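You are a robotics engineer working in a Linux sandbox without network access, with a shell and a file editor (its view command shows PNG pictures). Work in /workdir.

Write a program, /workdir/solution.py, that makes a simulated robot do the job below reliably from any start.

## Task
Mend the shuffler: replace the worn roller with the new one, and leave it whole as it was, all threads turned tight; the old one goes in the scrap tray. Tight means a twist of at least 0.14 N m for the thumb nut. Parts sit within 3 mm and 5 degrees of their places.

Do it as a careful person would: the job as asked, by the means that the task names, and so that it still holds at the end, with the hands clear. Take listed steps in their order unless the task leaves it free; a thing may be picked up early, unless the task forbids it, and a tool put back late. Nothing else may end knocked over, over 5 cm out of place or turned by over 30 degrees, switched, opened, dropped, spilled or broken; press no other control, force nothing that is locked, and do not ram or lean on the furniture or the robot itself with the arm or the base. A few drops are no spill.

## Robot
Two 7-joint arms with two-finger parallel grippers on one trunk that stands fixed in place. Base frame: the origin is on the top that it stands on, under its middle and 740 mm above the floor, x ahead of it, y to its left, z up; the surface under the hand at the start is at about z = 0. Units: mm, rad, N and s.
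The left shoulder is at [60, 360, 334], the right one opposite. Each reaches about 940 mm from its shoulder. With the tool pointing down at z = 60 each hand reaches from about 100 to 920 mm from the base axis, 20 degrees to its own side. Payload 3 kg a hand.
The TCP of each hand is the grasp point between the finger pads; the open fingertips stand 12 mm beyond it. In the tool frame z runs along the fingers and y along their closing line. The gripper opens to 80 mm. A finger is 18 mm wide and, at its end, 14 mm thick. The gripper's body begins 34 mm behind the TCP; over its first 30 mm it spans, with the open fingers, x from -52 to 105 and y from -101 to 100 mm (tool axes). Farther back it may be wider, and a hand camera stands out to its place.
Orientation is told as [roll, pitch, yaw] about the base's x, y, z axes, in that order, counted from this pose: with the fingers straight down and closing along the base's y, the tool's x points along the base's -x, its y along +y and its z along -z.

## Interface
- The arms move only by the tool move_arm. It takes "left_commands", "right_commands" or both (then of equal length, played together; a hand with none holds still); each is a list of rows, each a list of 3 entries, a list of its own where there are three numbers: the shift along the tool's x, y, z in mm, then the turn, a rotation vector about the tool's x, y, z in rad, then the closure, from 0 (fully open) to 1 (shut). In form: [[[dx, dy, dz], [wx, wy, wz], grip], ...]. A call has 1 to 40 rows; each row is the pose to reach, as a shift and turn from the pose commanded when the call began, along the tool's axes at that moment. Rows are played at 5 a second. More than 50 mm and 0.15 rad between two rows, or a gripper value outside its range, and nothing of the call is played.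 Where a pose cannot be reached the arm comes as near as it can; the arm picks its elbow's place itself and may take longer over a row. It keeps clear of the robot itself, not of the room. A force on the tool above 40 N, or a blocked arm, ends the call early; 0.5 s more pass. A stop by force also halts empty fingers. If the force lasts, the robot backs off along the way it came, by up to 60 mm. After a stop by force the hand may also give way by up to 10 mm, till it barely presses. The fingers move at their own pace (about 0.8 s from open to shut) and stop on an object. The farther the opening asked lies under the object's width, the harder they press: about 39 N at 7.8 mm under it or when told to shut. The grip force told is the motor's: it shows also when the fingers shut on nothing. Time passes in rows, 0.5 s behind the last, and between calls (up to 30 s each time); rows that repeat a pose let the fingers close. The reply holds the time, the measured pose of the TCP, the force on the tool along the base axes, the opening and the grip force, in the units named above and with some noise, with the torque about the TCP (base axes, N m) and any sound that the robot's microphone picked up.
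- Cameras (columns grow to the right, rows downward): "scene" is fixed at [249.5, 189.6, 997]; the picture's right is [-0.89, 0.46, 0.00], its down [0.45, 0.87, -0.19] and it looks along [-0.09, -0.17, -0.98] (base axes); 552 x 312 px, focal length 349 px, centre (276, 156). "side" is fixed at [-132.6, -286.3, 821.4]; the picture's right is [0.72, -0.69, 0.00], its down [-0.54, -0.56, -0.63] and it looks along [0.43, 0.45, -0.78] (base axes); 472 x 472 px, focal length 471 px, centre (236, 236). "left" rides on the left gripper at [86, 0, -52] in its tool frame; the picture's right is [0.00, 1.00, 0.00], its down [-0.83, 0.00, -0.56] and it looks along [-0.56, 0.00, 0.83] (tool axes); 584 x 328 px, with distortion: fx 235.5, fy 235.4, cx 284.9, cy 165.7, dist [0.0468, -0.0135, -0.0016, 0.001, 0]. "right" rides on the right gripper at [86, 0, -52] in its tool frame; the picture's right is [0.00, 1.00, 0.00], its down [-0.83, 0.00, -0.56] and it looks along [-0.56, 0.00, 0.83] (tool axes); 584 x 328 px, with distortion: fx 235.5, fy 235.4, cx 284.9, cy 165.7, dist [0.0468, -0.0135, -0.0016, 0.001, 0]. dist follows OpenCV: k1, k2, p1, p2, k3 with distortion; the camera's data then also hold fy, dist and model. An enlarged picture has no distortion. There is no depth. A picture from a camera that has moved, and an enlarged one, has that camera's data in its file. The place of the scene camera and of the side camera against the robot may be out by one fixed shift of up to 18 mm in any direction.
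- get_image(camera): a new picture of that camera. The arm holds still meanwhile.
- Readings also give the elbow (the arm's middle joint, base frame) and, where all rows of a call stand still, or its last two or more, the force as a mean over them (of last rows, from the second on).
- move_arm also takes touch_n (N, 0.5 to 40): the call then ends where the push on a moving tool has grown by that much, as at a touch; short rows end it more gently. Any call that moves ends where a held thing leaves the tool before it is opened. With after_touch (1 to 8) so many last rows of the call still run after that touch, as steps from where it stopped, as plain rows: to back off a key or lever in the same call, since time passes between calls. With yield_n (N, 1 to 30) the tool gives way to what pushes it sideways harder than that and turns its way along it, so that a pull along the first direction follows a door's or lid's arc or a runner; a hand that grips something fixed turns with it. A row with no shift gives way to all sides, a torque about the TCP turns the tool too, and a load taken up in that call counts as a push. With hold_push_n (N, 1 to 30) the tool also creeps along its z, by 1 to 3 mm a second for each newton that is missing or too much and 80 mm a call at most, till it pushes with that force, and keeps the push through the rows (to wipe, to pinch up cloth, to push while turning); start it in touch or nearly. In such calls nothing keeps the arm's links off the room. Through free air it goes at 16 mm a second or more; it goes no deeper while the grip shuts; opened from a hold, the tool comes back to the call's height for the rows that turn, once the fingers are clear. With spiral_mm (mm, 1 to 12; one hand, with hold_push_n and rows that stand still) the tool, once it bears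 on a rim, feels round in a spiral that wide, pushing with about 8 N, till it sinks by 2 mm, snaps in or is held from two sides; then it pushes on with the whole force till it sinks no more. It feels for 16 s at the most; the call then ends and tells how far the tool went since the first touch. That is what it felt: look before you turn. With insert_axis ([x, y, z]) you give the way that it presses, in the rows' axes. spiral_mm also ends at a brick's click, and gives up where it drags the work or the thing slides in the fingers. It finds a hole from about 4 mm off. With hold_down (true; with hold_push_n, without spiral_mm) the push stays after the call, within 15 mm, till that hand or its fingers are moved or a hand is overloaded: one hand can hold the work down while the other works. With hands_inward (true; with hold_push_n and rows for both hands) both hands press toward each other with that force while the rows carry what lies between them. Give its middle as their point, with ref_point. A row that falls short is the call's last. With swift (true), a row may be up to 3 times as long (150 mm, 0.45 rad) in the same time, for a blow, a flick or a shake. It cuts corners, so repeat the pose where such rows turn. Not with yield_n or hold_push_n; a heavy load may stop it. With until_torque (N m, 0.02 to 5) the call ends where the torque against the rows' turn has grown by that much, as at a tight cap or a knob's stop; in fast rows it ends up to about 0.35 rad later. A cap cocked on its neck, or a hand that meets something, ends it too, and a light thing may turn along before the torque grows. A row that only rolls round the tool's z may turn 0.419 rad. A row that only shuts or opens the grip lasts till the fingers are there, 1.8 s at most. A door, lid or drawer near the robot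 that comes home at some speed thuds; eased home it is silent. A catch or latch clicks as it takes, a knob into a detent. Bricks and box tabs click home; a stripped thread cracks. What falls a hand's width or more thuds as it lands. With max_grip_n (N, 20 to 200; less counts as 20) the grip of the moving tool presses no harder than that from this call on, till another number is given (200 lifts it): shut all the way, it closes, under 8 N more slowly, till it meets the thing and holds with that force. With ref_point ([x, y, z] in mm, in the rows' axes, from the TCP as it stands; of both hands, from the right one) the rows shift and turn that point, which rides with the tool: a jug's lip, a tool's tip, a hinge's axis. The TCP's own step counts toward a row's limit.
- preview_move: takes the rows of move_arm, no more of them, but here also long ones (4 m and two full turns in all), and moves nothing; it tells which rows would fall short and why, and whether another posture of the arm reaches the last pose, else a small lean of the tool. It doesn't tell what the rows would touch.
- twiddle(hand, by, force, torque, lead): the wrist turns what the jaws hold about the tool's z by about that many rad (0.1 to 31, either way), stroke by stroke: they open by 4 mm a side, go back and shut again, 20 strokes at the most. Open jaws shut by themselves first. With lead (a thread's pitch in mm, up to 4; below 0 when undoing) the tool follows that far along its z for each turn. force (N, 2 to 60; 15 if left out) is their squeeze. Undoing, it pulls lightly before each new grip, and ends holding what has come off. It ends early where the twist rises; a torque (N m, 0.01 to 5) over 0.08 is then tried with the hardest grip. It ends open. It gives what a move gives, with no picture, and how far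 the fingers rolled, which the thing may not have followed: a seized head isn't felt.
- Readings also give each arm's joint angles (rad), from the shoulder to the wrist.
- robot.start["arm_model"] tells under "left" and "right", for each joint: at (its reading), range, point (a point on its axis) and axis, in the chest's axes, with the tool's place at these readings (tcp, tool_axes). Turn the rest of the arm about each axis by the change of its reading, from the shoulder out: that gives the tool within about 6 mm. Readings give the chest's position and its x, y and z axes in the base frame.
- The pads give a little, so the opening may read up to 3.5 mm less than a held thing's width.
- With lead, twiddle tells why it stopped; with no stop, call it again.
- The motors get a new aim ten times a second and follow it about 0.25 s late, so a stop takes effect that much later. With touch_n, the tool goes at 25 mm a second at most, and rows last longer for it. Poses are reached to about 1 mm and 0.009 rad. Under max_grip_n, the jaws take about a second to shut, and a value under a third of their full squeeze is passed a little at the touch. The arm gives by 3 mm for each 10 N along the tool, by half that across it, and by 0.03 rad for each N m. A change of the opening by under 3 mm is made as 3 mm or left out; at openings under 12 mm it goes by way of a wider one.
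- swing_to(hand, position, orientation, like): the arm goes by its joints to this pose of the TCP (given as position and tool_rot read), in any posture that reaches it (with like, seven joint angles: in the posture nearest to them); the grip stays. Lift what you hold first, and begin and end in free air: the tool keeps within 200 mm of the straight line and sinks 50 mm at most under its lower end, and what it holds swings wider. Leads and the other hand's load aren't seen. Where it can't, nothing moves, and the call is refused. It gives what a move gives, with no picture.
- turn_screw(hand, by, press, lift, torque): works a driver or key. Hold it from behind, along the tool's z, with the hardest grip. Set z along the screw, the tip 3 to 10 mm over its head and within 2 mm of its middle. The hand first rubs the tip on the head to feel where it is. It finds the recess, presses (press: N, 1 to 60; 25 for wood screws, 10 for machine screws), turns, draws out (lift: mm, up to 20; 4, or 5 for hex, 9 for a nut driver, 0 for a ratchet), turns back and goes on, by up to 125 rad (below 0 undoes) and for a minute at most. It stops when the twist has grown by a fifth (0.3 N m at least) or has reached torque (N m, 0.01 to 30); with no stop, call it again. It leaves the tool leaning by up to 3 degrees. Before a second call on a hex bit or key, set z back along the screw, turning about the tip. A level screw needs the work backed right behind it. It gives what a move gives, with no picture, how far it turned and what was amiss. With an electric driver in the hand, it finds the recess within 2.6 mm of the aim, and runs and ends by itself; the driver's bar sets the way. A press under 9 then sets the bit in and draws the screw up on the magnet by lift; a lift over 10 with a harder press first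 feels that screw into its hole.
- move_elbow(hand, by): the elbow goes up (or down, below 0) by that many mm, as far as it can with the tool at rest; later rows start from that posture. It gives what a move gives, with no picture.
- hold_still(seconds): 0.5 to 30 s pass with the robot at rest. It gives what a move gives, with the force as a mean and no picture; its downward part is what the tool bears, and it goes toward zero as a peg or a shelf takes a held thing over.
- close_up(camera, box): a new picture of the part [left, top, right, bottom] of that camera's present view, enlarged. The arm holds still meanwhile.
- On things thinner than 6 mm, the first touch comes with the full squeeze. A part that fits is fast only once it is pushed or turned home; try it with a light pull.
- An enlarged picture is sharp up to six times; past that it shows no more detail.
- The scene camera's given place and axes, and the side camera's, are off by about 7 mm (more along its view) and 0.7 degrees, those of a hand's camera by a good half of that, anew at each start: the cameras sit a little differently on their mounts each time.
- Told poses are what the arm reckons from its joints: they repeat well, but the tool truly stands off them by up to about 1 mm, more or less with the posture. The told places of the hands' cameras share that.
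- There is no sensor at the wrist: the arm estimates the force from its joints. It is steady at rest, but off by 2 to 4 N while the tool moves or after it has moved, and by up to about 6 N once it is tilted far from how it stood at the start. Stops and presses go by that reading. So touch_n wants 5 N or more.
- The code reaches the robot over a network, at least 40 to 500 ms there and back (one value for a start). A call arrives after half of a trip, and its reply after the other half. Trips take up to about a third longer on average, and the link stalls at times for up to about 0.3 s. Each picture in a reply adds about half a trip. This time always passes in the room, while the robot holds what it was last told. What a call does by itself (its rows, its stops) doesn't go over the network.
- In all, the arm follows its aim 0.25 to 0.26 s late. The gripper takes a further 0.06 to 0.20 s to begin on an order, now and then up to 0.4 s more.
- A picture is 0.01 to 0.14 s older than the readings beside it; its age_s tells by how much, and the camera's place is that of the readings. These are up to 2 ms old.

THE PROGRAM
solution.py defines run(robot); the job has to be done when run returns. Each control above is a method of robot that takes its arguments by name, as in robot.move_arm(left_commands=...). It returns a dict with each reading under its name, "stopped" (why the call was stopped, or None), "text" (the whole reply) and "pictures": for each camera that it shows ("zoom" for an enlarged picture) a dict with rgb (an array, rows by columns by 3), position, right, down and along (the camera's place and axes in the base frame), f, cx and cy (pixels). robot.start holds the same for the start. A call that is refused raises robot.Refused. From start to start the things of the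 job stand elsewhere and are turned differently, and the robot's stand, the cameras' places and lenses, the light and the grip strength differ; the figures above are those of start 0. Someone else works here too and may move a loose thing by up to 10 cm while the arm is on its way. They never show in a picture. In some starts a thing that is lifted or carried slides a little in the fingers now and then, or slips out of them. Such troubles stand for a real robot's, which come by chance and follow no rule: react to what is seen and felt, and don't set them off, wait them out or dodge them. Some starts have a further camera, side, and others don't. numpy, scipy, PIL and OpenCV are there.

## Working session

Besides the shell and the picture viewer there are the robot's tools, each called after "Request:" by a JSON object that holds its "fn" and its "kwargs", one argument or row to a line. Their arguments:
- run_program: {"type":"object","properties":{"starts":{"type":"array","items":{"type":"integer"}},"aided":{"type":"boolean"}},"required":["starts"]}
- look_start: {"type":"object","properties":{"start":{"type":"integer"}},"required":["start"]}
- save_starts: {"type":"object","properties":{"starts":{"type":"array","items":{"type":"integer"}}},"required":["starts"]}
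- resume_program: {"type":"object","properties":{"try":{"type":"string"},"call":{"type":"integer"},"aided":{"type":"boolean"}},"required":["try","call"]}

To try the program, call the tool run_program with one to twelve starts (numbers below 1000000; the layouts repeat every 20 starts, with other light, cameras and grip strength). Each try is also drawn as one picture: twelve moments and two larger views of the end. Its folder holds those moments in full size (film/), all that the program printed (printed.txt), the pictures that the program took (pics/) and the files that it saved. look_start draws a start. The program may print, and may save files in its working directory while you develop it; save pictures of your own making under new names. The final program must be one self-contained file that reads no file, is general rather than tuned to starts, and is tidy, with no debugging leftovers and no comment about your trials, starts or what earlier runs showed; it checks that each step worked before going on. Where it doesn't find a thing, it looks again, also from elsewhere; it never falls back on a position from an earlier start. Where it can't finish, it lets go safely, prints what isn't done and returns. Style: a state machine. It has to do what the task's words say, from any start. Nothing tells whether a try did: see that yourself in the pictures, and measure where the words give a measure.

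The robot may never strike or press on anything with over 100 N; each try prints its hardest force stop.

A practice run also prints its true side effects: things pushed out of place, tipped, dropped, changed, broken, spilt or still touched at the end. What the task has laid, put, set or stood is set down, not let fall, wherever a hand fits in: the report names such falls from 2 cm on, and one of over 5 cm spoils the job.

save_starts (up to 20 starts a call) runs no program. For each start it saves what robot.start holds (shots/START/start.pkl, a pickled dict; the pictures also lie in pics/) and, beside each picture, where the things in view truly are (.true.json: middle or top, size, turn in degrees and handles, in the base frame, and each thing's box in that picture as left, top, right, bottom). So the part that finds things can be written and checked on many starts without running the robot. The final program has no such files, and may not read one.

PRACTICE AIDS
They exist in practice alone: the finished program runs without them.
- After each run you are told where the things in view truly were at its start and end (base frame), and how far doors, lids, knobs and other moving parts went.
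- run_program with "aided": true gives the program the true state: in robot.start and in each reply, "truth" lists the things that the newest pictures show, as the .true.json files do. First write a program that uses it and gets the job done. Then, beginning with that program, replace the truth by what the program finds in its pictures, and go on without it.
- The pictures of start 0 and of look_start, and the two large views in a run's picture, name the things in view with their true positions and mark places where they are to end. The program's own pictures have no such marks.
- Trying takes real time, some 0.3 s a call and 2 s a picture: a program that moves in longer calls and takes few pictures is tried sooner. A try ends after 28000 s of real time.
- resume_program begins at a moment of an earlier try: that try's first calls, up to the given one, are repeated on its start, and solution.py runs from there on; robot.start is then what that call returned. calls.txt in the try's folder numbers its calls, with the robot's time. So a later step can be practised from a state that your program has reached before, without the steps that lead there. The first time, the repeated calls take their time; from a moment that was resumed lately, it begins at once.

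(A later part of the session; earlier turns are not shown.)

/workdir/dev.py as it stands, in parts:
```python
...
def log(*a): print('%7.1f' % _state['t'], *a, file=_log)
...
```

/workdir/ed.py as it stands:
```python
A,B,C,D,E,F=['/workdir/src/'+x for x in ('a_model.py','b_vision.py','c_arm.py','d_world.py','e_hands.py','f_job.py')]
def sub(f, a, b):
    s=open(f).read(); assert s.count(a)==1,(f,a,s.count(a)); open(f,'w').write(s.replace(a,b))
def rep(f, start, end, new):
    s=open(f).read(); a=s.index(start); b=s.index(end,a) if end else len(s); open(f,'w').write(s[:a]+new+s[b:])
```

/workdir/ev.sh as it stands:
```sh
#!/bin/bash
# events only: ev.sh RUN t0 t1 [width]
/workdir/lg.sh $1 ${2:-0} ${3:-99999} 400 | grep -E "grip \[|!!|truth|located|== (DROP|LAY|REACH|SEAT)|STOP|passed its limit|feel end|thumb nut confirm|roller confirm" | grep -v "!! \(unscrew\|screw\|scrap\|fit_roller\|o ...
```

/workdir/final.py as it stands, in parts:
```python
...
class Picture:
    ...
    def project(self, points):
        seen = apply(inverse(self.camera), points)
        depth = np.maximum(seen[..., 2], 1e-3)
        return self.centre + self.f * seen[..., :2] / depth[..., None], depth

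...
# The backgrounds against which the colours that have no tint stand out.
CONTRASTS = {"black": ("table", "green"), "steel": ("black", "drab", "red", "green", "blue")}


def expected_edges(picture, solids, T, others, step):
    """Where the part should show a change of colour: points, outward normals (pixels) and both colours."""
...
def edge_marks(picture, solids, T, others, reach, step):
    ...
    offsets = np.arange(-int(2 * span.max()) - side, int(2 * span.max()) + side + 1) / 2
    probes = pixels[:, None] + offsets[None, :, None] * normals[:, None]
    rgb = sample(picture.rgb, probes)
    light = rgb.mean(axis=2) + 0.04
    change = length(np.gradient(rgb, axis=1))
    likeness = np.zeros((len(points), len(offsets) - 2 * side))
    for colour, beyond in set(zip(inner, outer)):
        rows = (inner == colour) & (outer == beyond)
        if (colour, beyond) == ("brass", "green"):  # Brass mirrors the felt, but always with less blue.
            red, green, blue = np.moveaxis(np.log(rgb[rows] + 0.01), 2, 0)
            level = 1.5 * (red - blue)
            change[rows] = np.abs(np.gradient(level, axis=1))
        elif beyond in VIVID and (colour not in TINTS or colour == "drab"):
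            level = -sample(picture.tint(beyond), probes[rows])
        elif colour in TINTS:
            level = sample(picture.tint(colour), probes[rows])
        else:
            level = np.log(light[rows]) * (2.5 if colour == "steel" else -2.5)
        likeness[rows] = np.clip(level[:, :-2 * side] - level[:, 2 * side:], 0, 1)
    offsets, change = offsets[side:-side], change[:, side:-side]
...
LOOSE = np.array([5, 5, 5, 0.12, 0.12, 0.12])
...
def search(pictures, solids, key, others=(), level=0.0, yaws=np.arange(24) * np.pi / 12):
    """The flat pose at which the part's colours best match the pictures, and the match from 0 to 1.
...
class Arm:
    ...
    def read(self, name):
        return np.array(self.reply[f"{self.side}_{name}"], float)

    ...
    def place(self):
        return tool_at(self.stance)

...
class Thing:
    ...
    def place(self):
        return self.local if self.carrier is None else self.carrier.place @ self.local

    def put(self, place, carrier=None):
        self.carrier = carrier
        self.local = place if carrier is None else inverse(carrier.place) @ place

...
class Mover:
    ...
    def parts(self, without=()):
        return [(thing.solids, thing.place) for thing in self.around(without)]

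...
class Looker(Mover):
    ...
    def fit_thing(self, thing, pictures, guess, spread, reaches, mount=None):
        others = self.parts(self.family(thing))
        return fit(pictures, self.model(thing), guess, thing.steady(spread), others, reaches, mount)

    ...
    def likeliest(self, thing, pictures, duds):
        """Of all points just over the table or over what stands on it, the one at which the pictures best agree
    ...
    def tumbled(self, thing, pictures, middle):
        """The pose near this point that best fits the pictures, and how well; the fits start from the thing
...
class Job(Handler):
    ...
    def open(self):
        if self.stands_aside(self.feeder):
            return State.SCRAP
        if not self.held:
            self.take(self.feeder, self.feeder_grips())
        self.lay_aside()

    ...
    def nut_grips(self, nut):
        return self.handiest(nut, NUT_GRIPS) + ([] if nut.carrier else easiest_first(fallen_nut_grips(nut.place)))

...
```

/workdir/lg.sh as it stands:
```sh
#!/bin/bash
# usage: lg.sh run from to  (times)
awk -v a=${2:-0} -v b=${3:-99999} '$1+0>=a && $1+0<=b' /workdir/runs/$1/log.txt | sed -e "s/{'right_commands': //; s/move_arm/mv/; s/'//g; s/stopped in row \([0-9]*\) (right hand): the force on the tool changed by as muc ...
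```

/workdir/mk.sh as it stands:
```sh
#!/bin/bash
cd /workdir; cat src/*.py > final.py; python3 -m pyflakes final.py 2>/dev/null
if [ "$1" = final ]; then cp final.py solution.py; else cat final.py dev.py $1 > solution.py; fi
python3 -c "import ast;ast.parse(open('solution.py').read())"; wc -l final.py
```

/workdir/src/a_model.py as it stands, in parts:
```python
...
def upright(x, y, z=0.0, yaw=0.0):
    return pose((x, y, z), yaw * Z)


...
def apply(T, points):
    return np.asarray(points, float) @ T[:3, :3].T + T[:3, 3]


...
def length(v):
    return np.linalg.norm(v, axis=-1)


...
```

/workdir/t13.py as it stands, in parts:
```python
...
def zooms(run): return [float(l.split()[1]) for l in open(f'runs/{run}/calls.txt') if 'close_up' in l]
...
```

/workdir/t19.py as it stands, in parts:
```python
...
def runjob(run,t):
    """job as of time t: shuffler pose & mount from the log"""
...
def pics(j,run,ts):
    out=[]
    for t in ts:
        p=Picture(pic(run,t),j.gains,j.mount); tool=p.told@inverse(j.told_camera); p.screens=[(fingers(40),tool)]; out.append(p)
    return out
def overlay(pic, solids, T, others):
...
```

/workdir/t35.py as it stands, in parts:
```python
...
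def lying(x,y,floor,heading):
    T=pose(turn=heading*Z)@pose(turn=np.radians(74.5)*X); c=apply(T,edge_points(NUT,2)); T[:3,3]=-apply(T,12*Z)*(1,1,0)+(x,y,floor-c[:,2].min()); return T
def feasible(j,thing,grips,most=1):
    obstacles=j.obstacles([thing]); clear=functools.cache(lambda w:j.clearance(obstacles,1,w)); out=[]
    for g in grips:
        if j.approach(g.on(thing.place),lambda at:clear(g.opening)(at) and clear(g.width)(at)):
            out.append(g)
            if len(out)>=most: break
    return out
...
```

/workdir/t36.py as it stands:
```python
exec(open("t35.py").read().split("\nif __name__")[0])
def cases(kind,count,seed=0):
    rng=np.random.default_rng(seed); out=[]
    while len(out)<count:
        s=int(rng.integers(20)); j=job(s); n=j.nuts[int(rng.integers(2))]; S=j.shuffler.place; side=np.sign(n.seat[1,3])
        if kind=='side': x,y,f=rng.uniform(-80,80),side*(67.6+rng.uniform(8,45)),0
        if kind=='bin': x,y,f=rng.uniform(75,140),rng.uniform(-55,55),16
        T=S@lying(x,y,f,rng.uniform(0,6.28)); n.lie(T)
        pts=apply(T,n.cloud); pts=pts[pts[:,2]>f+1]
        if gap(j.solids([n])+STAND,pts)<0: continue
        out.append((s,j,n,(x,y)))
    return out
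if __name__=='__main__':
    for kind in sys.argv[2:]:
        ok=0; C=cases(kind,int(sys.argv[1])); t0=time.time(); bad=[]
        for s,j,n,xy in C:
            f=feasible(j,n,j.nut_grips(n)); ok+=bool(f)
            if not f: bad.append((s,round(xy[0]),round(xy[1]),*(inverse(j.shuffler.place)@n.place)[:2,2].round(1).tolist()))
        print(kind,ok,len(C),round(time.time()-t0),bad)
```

```bash
cd /workdir && cat > t37.py <<'E'
exec(open("t36.py").read().split("\nif __name__")[0])
C=cases('side',60); ims=[]
for s,j,n,xy in C:
    if feasible(j,n,j.nut_grips(n)): continue
    im=np.full((330,330,3),255,'u1'); c=n.place[:2,3]
    def draw(P,col):
        for p in P:
            u=(int(165-(p[1]-c[1])*.8),int(165-(p[0]-c[0])*.8)); cv2.circle(im,u,1,col,-1)
    draw(j.fixtures[j.fixtures[:,2]<100],(150,150,150))
    for th,col in zip(j.things,[(0,0,0),(0,0,255),(0,160,200),(0,160,200),(90,90,90),(0,128,255),(0,128,255),(100,60,0),(255,0,0),(200,200,0)]): draw(apply(th.place,th.cloud),col)
    cv2.putText(im,'%d (%d,%d)'%(s,*c),(4,14),0,.5,(0,0,0)); cv2.rectangle(im,(0,0),(329,329),0); ims.append(im)
while len(ims)%5: ims.append(ims[0]*0)
cv2.imwrite('v/a.png',np.vstack([np.hstack(ims[i:i+5]) for i in range(0,len(ims),5)]))
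E
python3 t37.py
```

```text
(no output)
```

View /workdir/v/a.png

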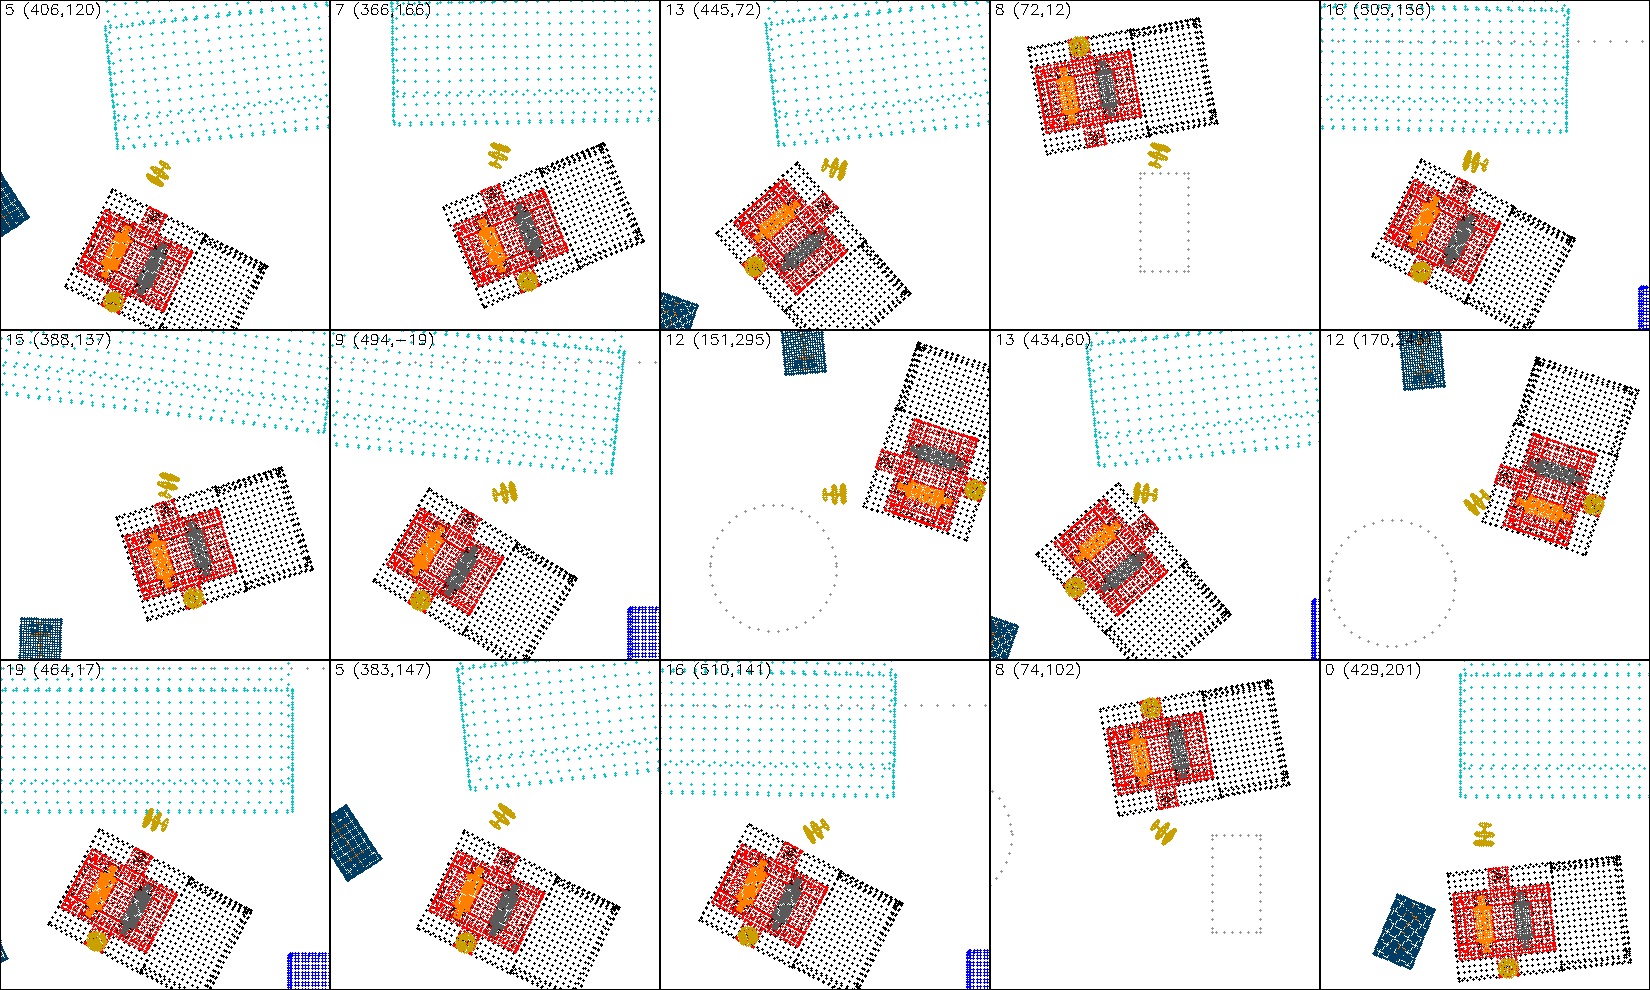

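```bash
cd /workdir && ./ev.sh 024_start100003 0 99999 | grep -v confirm | grep -B3 -A22 INJECT | tail -50
```

```text
 289.2 #55 twiddle {hand: right, by: -31, lead: -1.0, force: 35} -> [226.9, 170.8, 113.8] [0.007, 0.002, -1.056] F [1.5, -1.3, -0.3] w 20.9 31.2 q56 [-0.9, 0.8] >> finger
 294.6 truth card feeder [262, 126, 90] -141/0; thumb nut [226, 171, 124] 30/0; thumb nut [300, 82, 91] -141/0; worn roller [243, 111, 69] -141/11
 294.6 == LAY
 306.6 !! INJECTED DROP at [288.0, 91.9, 159.5] row 21
 306.6 !! lay Retry(the thumb nut slipped out of the fingers)
 311.4 truth thumb nut [266, 128, 90] 38/90
 512.9 !! locate Retry(the thumb nut is not to be seen)
 512.9 located thumb nut [228.2 266.7 4. 0. 0. 0. ] None centre [228.2 266.7 15.9] tilt 0
 512.9 !! recover Retry(the thumb nut is not to be seen)
 865.2 !! locate Retry(the thumb nut is not to be seen)
 865.2 located thumb nut [265.2 148. 73.8 0. 0. 0. ] None centre [265.2 148. 85.7] tilt 0
 865.2 !! recover Retry(the thumb nut is not to be seen)
 1247.8 !! locate Retry(the thumb nut is not to be seen)
 1247.8 located thumb nut [200.7 258.5 4. 0. 0. 0. ] None centre [200.7 258.5 15.9] tilt 0
 1247.8 !! recover Retry(the thumb nut is not to be seen)
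 1613.6 !! locate Retry(the thumb nut is not to be seen)
 1613.6 located thumb nut [227.8 266.2 4. 0. 0. 0. ] None centre [227.8 266.2 15.9] tilt 0
 1613.6 !! recover Retry(the thumb nut is not to be seen)
 1956.7 !! locate Retry(the thumb nut is not to be seen)
 1956.7 located thumb nut [193.4 261.4 3.9 0. 0. 0. ] None centre [193.4 261.4 15.8] tilt 0
 1956.7 !! recover Retry(the thumb nut is not to be seen)
 2298.9 !! locate Retry(the thumb nut is not to be seen)
 2298.9 located thumb nut [255. 145.5 78.6 0. 0. 0. ] None centre [255. 145.5 90.5] tilt 0
 2298.9 !! recover Retry(the thumb nut is not to be seen)
 2769.3 !! locate Retry(the thumb nut is not to be seen)
 2769.3 located thumb nut [209.4 258.5 4. 0. 0. 0. ] None centre [209.4 258.5 15.9] tilt 0
```

```bash
cd /workdir && ./lg.sh 024_start100003 306 400 150 | grep -v "feel" | head -60; python3 - <<'E'
exec(open("/workdir/t33.py").read().split("\nif __name__")[0])
run='024_start100003'; z=[t for t in zooms(run) if 306<t<420]; print(z)
ims=[cv2.resize(pic(run,t)['rgb'][...,::-1],(500,330)) for t in z[:9]]
cv2.imwrite('v/a.png',np.vstack([np.hstack(ims[i:i+3]) for i in range(0,9,3)]))
E
```

```text
 306.6 !! INJECTED DROP at [288.0, 91.9, 159.5] row 21
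 306.6 !! lay Retry(the thumb nut slipped out of the fingers)
 306.6 !! unscrew Retry(the thumb nut slipped out of the fingers)
 306.6 == RECOVER
 308.1 #65 mv 2} -> [288.0, 91.9, 159.5] [0.005, -0.019, -1.988] F [1.3, -1.2, -0.5] w 0.0 31.5 q56 [-0.3, 0.7] 
 309.9 #66 mv 2} -> [288.0, 91.9, 159.5] [0.005, -0.019, -1.988] F [1.3, -1.2, -0.5] w 40.0 0.0 q56 [-0.3, 0.7] 
 311.4 truth thumb nut [266, 128, 90] 38/90
 311.4 fit018 shuffler confirm pics 1 share 0.78 [ 262.8 126.7 -0.3 0. 0. -141. ] d [-0.42 0.12 -0.27 0.04 0.01 -0.16] 0.1s
 311.4 fit019 shuffler confirm pics 1 share 0.78 [ 262.8 126.7 -0.3 0. 0. -141. ] d [-0.42 0.11 -0.27 0.04 0.01 -0.16] 0.2s
 311.4 fit020 shuffler confirm pics 1 share 0.78 [ 262.8 126.7 -0.3 0. 0. -141. ] d [-0.45 0.12 -0.27 0.04 0.02 -0.16] 0.2s
 316.4 #70 mv 10} -> [238.4, 121.4, 216.6] [0.004, -0.004, -2.779] F [0.5, -0.3, 0.2] w 40.0 0.0 q56 [-0.1, 0.8] 
 318.0 fit021 shuffler confirm pics 1 share 0.92 [ 262.5 126.6 -0.6 0. -0. -140.9] d [ 0.29 -0.1 -0.56 0.04 -0. 0.09] 0.1s
 324.2 #74 mv 18} -> [260.0, 152.4, 216.6] [-0.002, -0.002, 1.541] F [0.7, -1.8, -0.8] w 40.0 0.1 q56 [-0.1, 0.8] 
 325.8 fit022 shuffler confirm pics 1 share 0.94 [ 262.4 126.6 -0.5 -0. -0. -140.9] d [ 0.08 -0.07 -0.48 -0.02 -0.03 -0.01] 0.1s
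 325.8 fit023 shuffler confirm pics 2 share 0.93 [ 262.4 126.6 -0.6 0. -0. -140.9] d [-0.02 0.03 -0.57 0. -0.04 0. ] 0.2s
 325.8 == LOCATE thumb nut
 330.2 #78 mv 8} -> [288.5, 104.1, 168.3] [-0.002, -0.002, 1.543] F [1.4, -0.8, -0.3] w 40.0 0.0 q56 [-0.2, 0.6] 
 337.2 #82 mv 15} -> [299.0, 92.2, 168.7] [0.0, 0.003, -0.026] F [1.0, -1.1, -0.2] w 40.0 0.1 q56 [-0.1, 0.6] 
 345.2 #86 mv 20} -> [289.9, 87.1, 169.2] [-0.003, 0.002, 2.627] F [0.4, -1.5, -0.8] w 40.0 0.0 q56 [-0.2, 0.6] 
 349.0 #87 mv 14} -> [282.5, 83.1, 169.0] [0.0, -0.002, -1.996] F [0.7, 0.8, 0.1] w 40.0 0.1 q56 [-0.2, 0.6] 
 354.6 #91 mv 5} -> [257.4, 121.5, 169.0] [0.0, -0.004, -1.996] F [0.4, -1.1, -0.6] w 40.0 0.0 q56 [-0.3, 0.7] 
 361.4 #95 mv 15} -> [253.6, 135.0, 169.6] [-0.002, -0.002, 2.719] F [1.8, -0.9, 0.4] w 40.0 0.0 q56 [-0.2, 0.7] 
 368.4 #99 mv 15} -> [266.5, 140.3, 169.4] [0.0, 0.002, 1.145] F [-0.8, -0.3, -0.8] w 40.0 0.1 q56 [-0.2, 0.7] 
 382.3 #103 mv 14} -> [335.0, -61.2, 400.0] [-0.002, 0.398, 1.299] F [-0.3, 0.0, 0.8] w 40.0 0.0 q56 [-0.1, 1.6] 
 388.4 #107 mv 10} -> [334.2, 179.7, 400.0] [-0.002, 0.398, 1.299] F [0.3, -0.6, -1.0] w 40.0 0.1 q56 [-0.2, 1.9] 
 395.8 #111 mv 16} -> [299.9, 280.7, 310.2] [0.001, 0.0, 1.703] F [0.2, -0.4, 0.2] w 40.0 0.0 q56 [-0.2, 1.2] 
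[311.9, 318.5, 326.3, 332.4, 339.3, 351.2, 356.6, 363.5, 370.4, 384.3, 390.4, 397.9, 404.5, 412.0, 418.3, 419.3]
```

View /workdir/v/a.png

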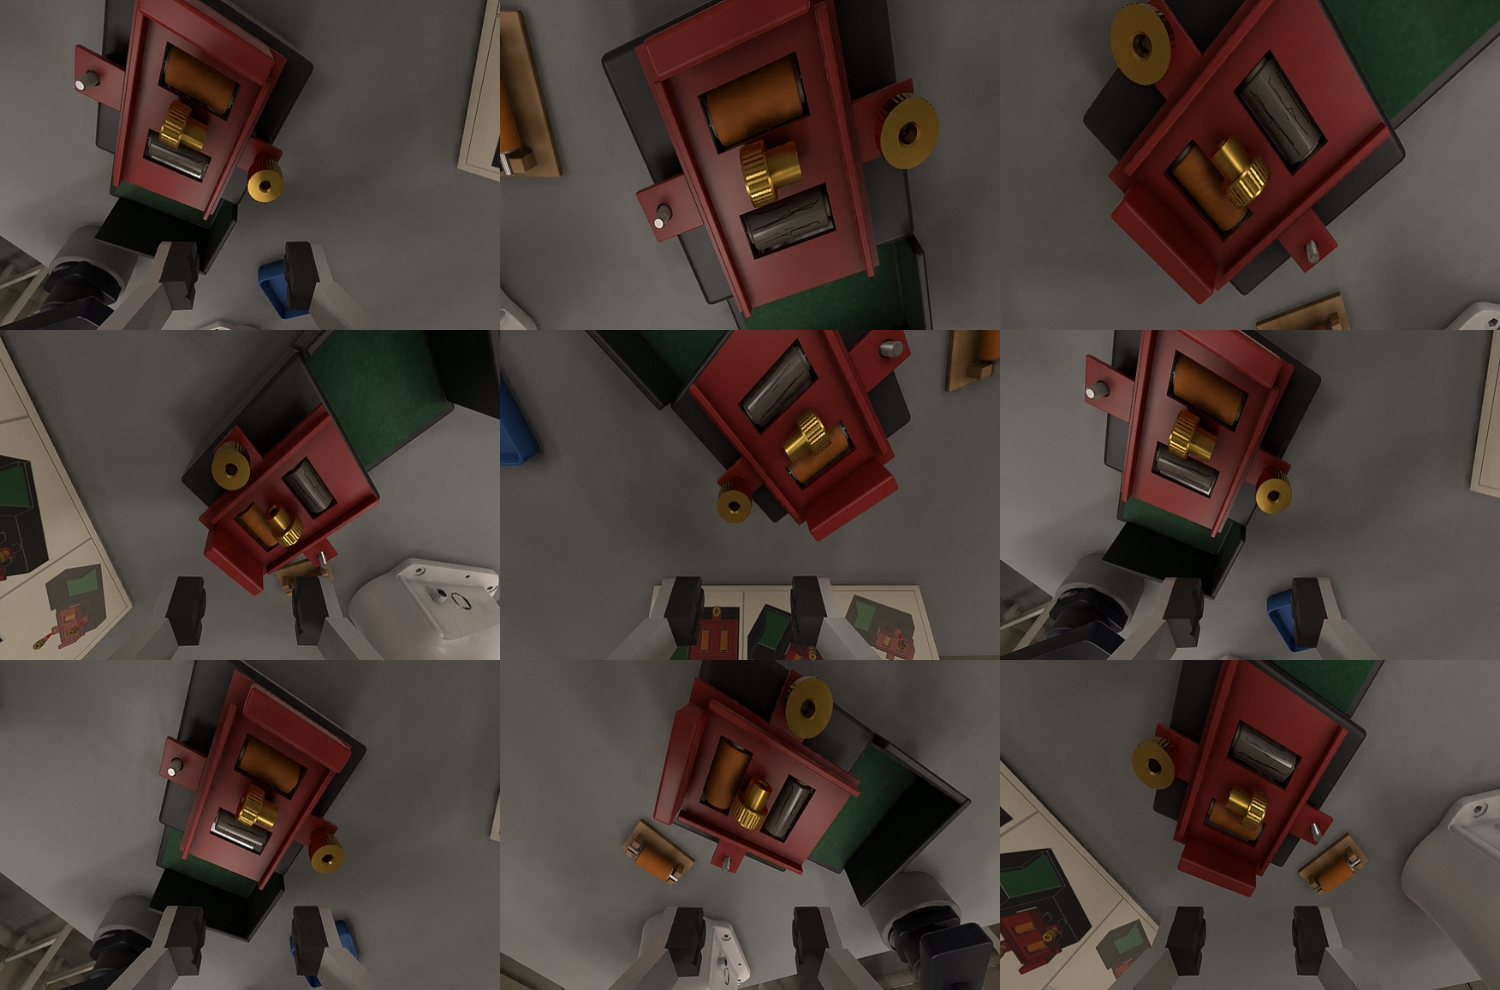

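```bash
cd /workdir && cat > t38.py <<'E'
exec(open("t35.py").read().split("\nif __name__")[0])
run='024_start100003'; j=runjob(run,340); P=pics(j,run,(356.6,363.5,370.4))
n=min(j.nuts,key=lambda x:length(x.place[:2,3]-(226,171)))
n.put(upright(266,128,79))
print(j.likeliest(n,P,[]))
mid=j.likeliest(n,P,[])[0]; T,s=j.tumbled(n,P,mid); print(apply(T,12*Z),T[:3,2],s)
T0=lying(266,128,79,np.radians(float(sys.argv[1]))); 
T1,s,_=j.fit_thing(n,P,T0,4*LOOSE,(10,7,5,3,2,1,1)); print(apply(T1,12*Z),T1[:3,2],s)
cv2.imwrite('v/a.png',cv2.resize(np.vstack([np.hstack([overlay(p,n.solids,U,j.parts([n]))[75:225,75:225] for p in P]) for U in (T,T1)]),None,fx=3.3,fy=3.3))
E
python3 t38.py 218
```

```text
(array([261.86, 128.87,  89.4 ]), np.float64(0.7783858776092529))
[270.16 132.    92.99] [-0.59 -0.57  0.57] 0.2979942693409742
[266.85 130.45  91.31] [-0.43  0.82  0.37] 0.28
```

View /workdir/v/a.png

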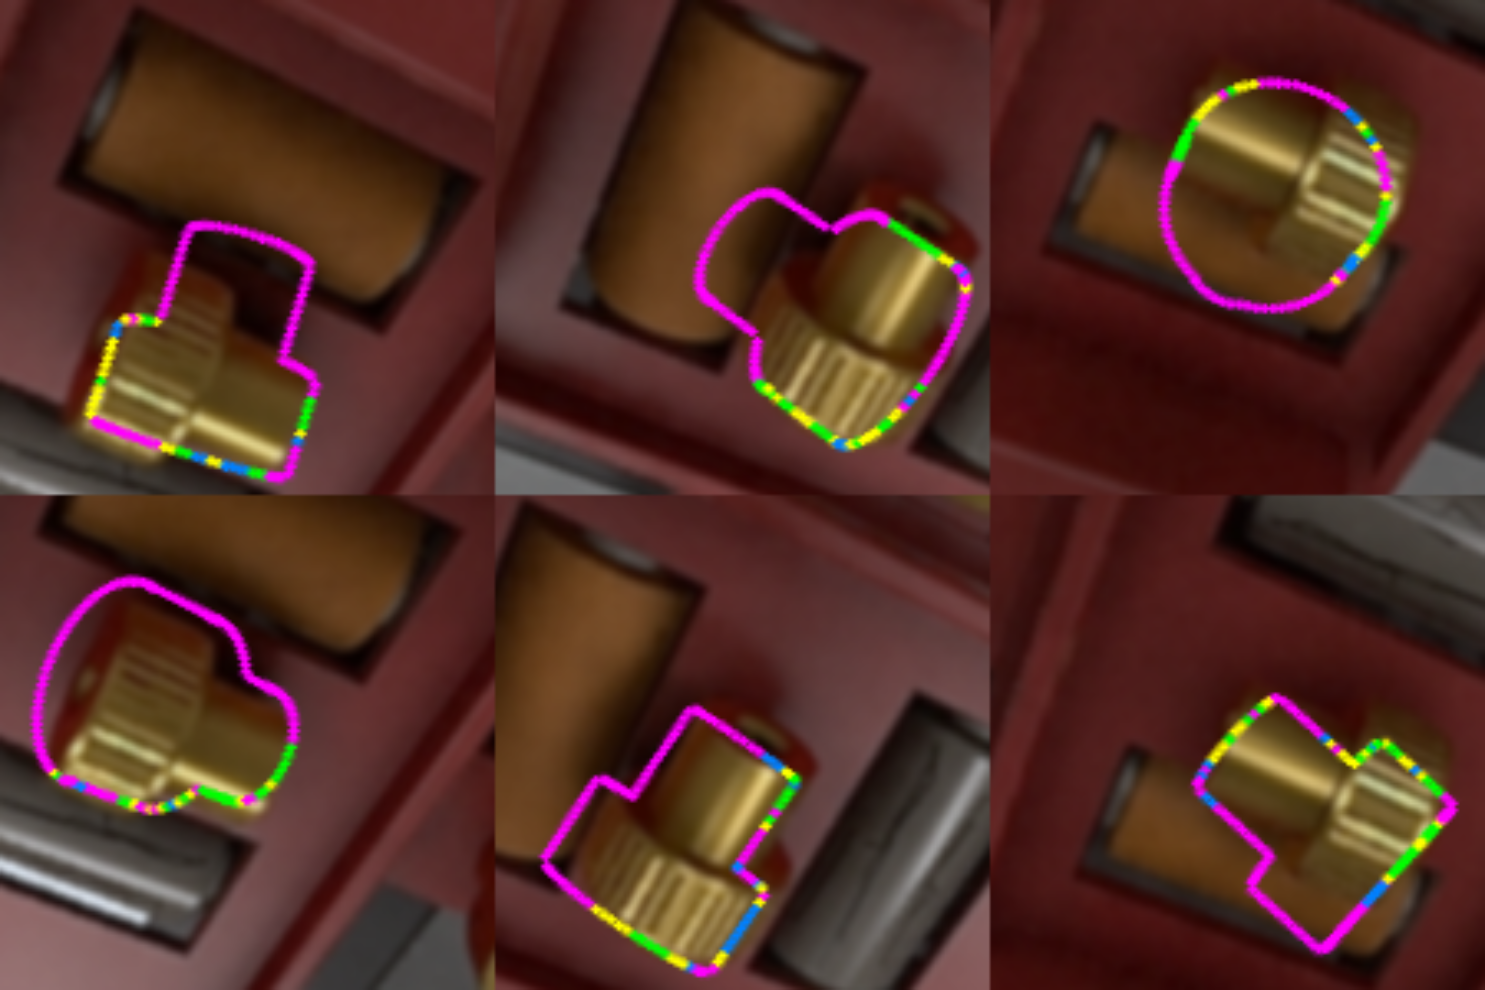

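```bash
cd /workdir && cat > t39.py <<'E'
exec(open("t35.py").read().split("\nif __name__")[0])
run='024_start100003'; j=runjob(run,340); P=pics(j,run,(356.6,363.5,370.4,318.5,326.3))
rows=[[],[],[],[]]
for p in P:
    c,d=p.project(np.array([266,128,90.])); r=int(26*p.f/d); c=c.astype(int); a=p.rgb[max(c[1]-r,0):c[1]+r,max(c[0]-r,0):c[0]+r]
    R,G,B=np.moveaxis(np.log(a+0.01),2,0)
    cm=lambda v,lo,hi: cv2.applyColorMap((np.clip((v-lo)/(hi-lo),0,1)*255).astype('u1'),cv2.COLORMAP_JET)
    for row,im in zip(rows,[(np.clip(a,0,1)**.6*255).astype('u1')[...,::-1],cm(G-B,-.2,1.2),cm(R-B,0,2.2),cm(R-G,0,1.5)]): row.append(cv2.resize(im,(260,260)))
cv2.imwrite('v/a.png',np.vstack([np.hstack(r) for r in rows]))
E
python3 t39.py
```

```text
(no output)
```

View /workdir/v/a.png

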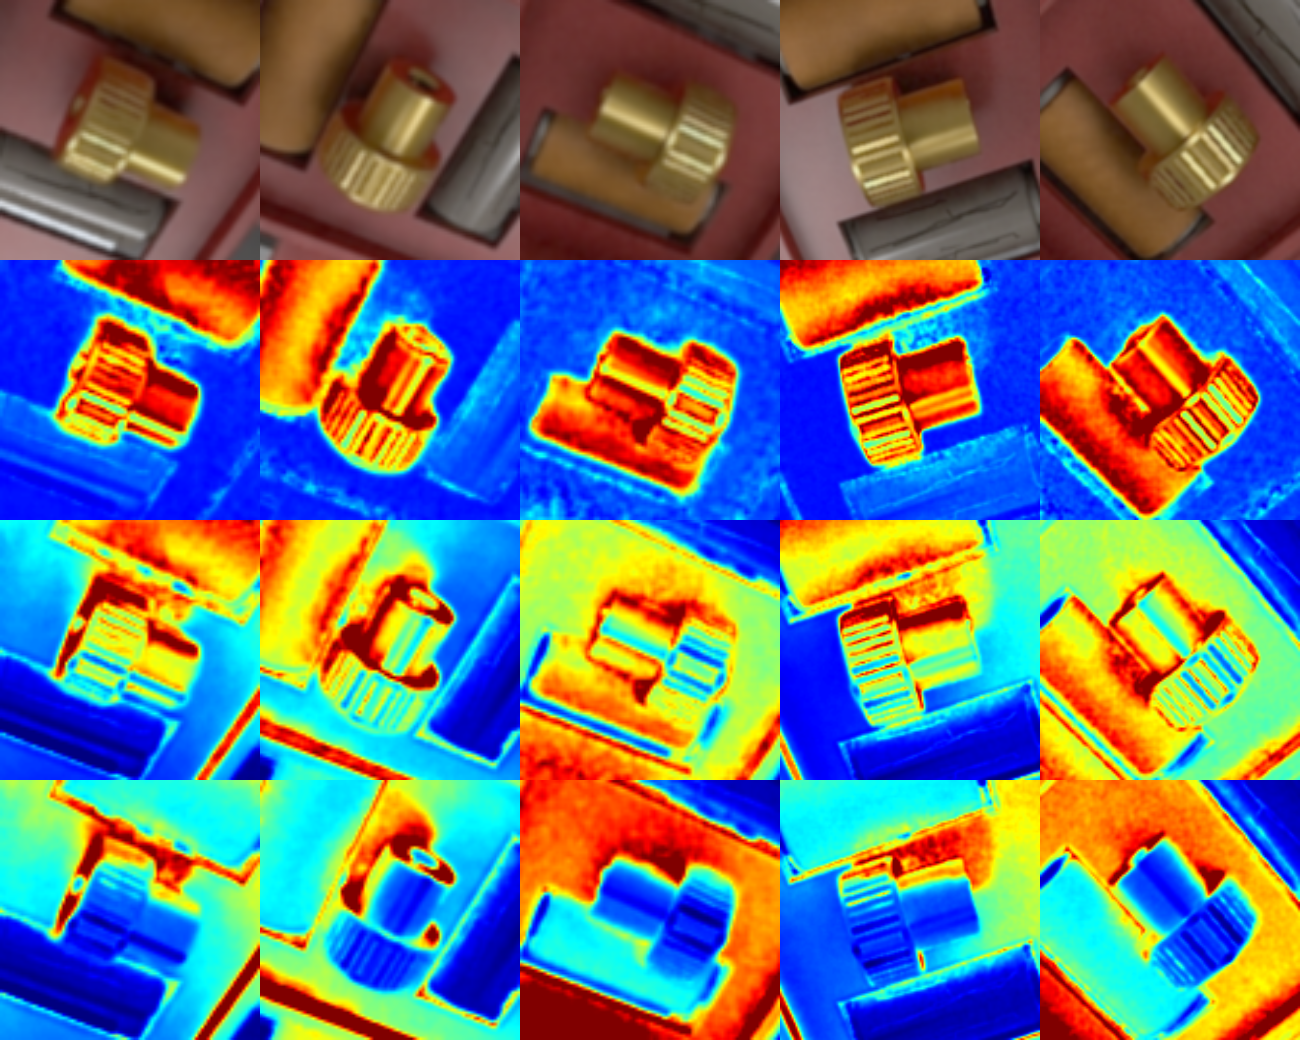

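```bash
cd /workdir && python3 - <<'E'
from ed import *
sub(B,'''        if (colour, beyond) == ("brass", "green"):  # Brass mirrors the felt, but always with less blue.
            red, green, blue = np.moveaxis(np.log(rgb[rows] + 0.01), 2, 0)
            level = 1.5 * (red - blue)
''','''        if colour == "brass" and beyond in MIRRORED:
            channels = np.log(rgb[rows] + 0.01)
            level = 1.5 * (channels[..., MIRRORED[beyond]] - channels[..., 2])
''')
sub(B,'''"red", "green", "blue")}
''','''"red", "green", "blue")}
# Brass mirrors these colours, but always with less blue; it is told from them by this channel over the blue one.
MIRRORED = {"green": 0, "red": 1}
''')
E
./mk.sh; python3 t38.py 218
```

```text
1807 final.py
(array([261.86, 128.87,  89.4 ]), np.float64(0.7783858776092529))
[265.54 128.27  88.94] [-0.61  0.79 -0.06] 0.6713483146067416
[265.54 128.27  88.9 ] [-0.61  0.79 -0.06] 0.6797752808988764
```

View /workdir/v/a.png

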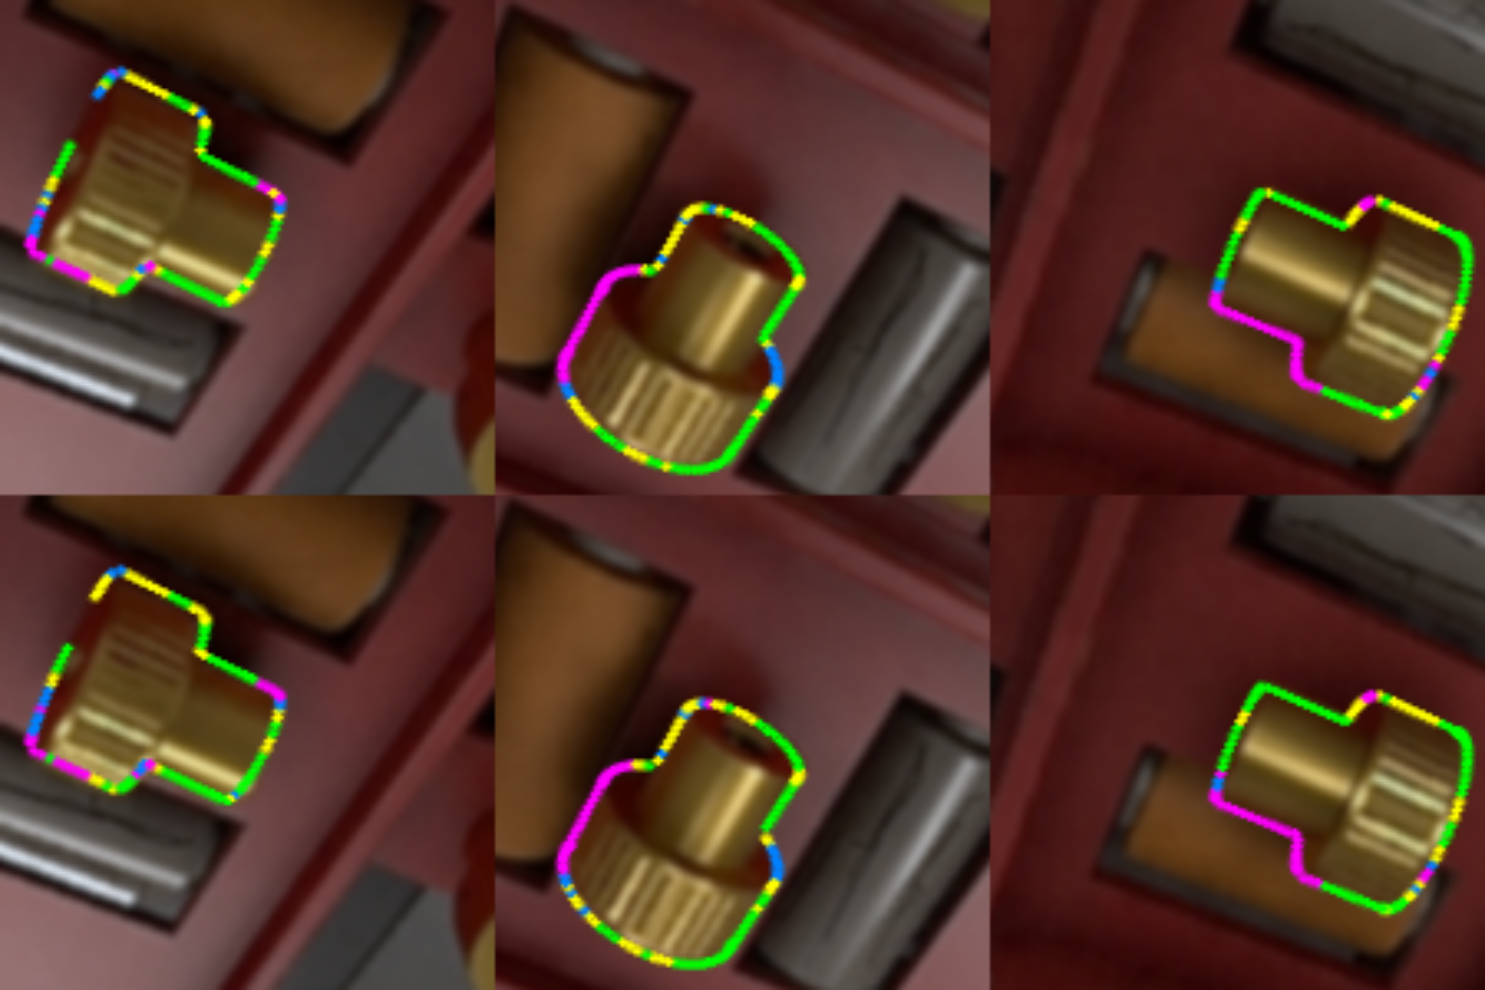

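```bash
cd /workdir && cat > t40.py <<'E'
import re,glob,numpy as np
for f in sorted(glob.glob('runs/0*/log.txt')):
    run=f.split('/')[1]; S=None; pos=None; pend=None; inj=-9; st=''
    if int(run[:3])<14: continue
    for l in open(f):
        w=l.split()
        try: t=float(w[0])
        except: continue
        m=re.search(r'shuffler \w+ pics \d share (\S+) \[(.*?)\]',l)
        if m and float(m.group(1))>.7: S=np.array(m.group(2).split(),float)
        m=re.search(r'-> \[(.*?)\]',l)
        if m: pos=np.array(m.group(1).split(','),float)
        if 'INJECTED' in l: inj=t; pos=np.array(re.search(r'\[(.*?)\]',l).group(1).split(','),float)
        m=re.search(r'== (UNSCREW|SCREW|SCRAP|FIT_ROLLER|OPEN|CLOSE)',l)
        if m: st=m.group(1)
        m=re.search(r"Retry\('the (.*) slipped",l)
        if m and not pend: pend=(t,m.group(1),pos,abs(t-inj)<1,st)
        m=re.search(r'located (.*?) \[.*centre \[(.*?)\] tilt (\d+)',l)
        if m and pend and S is not None:
            c=np.array(m.group(2).split(),float); a=np.radians(S[5]); R=np.array([[np.cos(a),np.sin(a)],[-np.sin(a),np.cos(a)]])
            loc=lambda p: np.r_[R@(p[:2]-S[:2]),p[2]].round().astype(int).tolist()
            if not pend[3] or (max(abs(np.array(loc(pend[2])[:2])-(40,0))-(120,80))<0): print(run,'inj' if pend[3] else 'NAT',pend[4][:5],pend[1],'from',loc(pend[2]),'to',loc(c),'tilt',m.group(3))
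            pend=None
E
python3 t40.py | grep -E "nut|NAT"
```

```text
016_start1 NAT UNSCR thumb nut from [3, 60, 141] to [2, 59, 96] tilt 2
016_start100000 inj UNSCR thumb nut from [9, -56, 129] to [1, -59, 97] tilt 3
016_start100000 NAT UNSCR thumb nut from [230, -34, 70] to [203, -12, 10] tilt 91
016_start100000 NAT UNSCR thumb nut from [225, -38, 64] to [332, -12, 9] tilt 74
019_start23 NAT SCREW thumb nut from [-10, 153, 45] to [23, 127, 12] tilt 178
019_start27 NAT UNSCR thumb nut from [255, -14, 69] to [236, 30, 12] tilt 179
019_start35 NAT SCREW thumb nut from [153, 34, 110] to [203, 5, 9] tilt 74
020_start200009 inj  thumb nut from [0, -57, 163] to [187, -146, 9] tilt 75
020_start200032 inj  thumb nut from [0, 59, 159] to [1, 58, 96] tilt 0
020_start200032 inj  thumb nut from [0, 58, 141] to [101, 18, 28] tilt 0
020_start200037 inj  thumb nut from [83, 61, 113] to [2, -53, 100] tilt 176
020_start200037 inj  thumb nut from [-4, 63, 172] to [-11, 100, 11] tilt 93
020_start200037 inj  thumb nut from [99, 57, 130] to [199, -56, 10] tilt 91
020_start200037 NAT  thumb nut from [463, 68, 151] to [452, 178, 10] tilt 89
020_start38 NAT UNSCR thumb nut from [74, 28, 129] to [-2, 30, 91] tilt 0
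020_start38 NAT UNSCR thumb nut from [-1, 58, 125] to [262, 242, 12] tilt 0
021_start200001 inj  thumb nut from [45, 21, 172] to [54, 50, 65] tilt 74
021_start200005 inj  thumb nut from [40, 11, 128] to [50, 6, 90] tilt 92
021_start200010 inj  thumb nut from [123, 33, 155] to [118, 29, 30] tilt 5
021_start200014 inj  thumb nut from [82, 42, 170] to [138, 10, 25] tilt 78
021_start200022 inj  thumb nut from [28, 15, 137] to [15, 34, 99] tilt 2
021_start200022 inj  thumb nut from [68, -46, 128] to [91, -85, 12] tilt 0
021_start200022 inj  thumb nut from [36, 1, 189] to [85, -55, 27] tilt 93
021_start200022 inj  thumb nut from [0, 58, 138] to [0, 58, 97] tilt 2
021_start200032 inj  thumb nut from [-1, 58, 159] to [0, 58, 96] tilt 0
021_start200032 inj  thumb nut from [63, 17, 143] to [98, -8, 29] tilt 6
021_start200032 inj  thumb nut from [0, 59, 138] to [40, 25, 90] tilt 1
021_start200037 inj  thumb nut from [82, 62, 113] to [27, 53, 67] tilt 179
021_start23 NAT SCREW thumb nut from [1, 157, 45] to [2, 156, 12] tilt 0
021_start38 NAT UNSCR thumb nut from [-1, -58, 158] to [0, -58, 97] tilt 1
021_start38 NAT SCRAP worn roller from [25, 0, 96] to [25, 0, 66] tilt 0
023_start300001 inj UNSCR thumb nut from [1, -58, 136] to [0, -58, 96] tilt 1
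023_start300001 inj UNSCR thumb nut from [1, 58, 132] to [0, 58, 96] tilt 2
023_start300004 inj UNSCR thumb nut from [0, 58, 129] to [0, 58, 96] tilt 1
023_start300007 inj UNSCR thumb nut from [0, -59, 137] to [0, -58, 97] tilt 2
023_start300007 inj UNSCR thumb nut from [0, 57, 135] to [0, 58, 96] tilt 1
023_start300009 inj UNSCR thumb nut from [0, -60, 135] to [0, -58, 96] tilt 0
023_start300009 inj UNSCR thumb nut from [0, 57, 130] to [0, 58, 96] tilt 2
023_start300012 inj UNSCR thumb nut from [0, -58, 135] to [0, -58, 97] tilt 1
023_start300016 inj UNSCR thumb nut from [0, 59, 136] to [0, 58, 96] tilt 0
023_start300018 inj UNSCR thumb nut from [0, 58, 136] to [0, 58, 97] tilt 0
024_start100003 inj UNSCR thumb nut from [2, 43, 160] to [-62, -130, 16] tilt 0
024_start100005 inj UNSCR thumb nut from [31, 30, 128] to [3, 6, 89] tilt 91
024_start100005 inj UNSCR thumb nut from [7, 65, 144] to [0, 58, 97] tilt 0
024_start100008 NAT UNSCR thumb nut from [-31, 152, 77] to [-27, 151, 9] tilt 74
024_start100008 NAT UNSCR thumb nut from [-25, 155, 94] to [21, 98, 10] tilt 75
024_start100011 inj UNSCR thumb nut from [-12, -6, 148] to [-13, -15, 91] tilt 0
024_start100013 NAT UNSCR thumb nut from [109, 141, 61] to [78, 239, 9] tilt 74
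024_start300007 inj UNSCR thumb nut from [0, -59, 136] to [0, -59, 97] tilt 1
024_start300007 inj UNSCR thumb nut from [0, 57, 136] to [0, 58, 96] tilt 2
```

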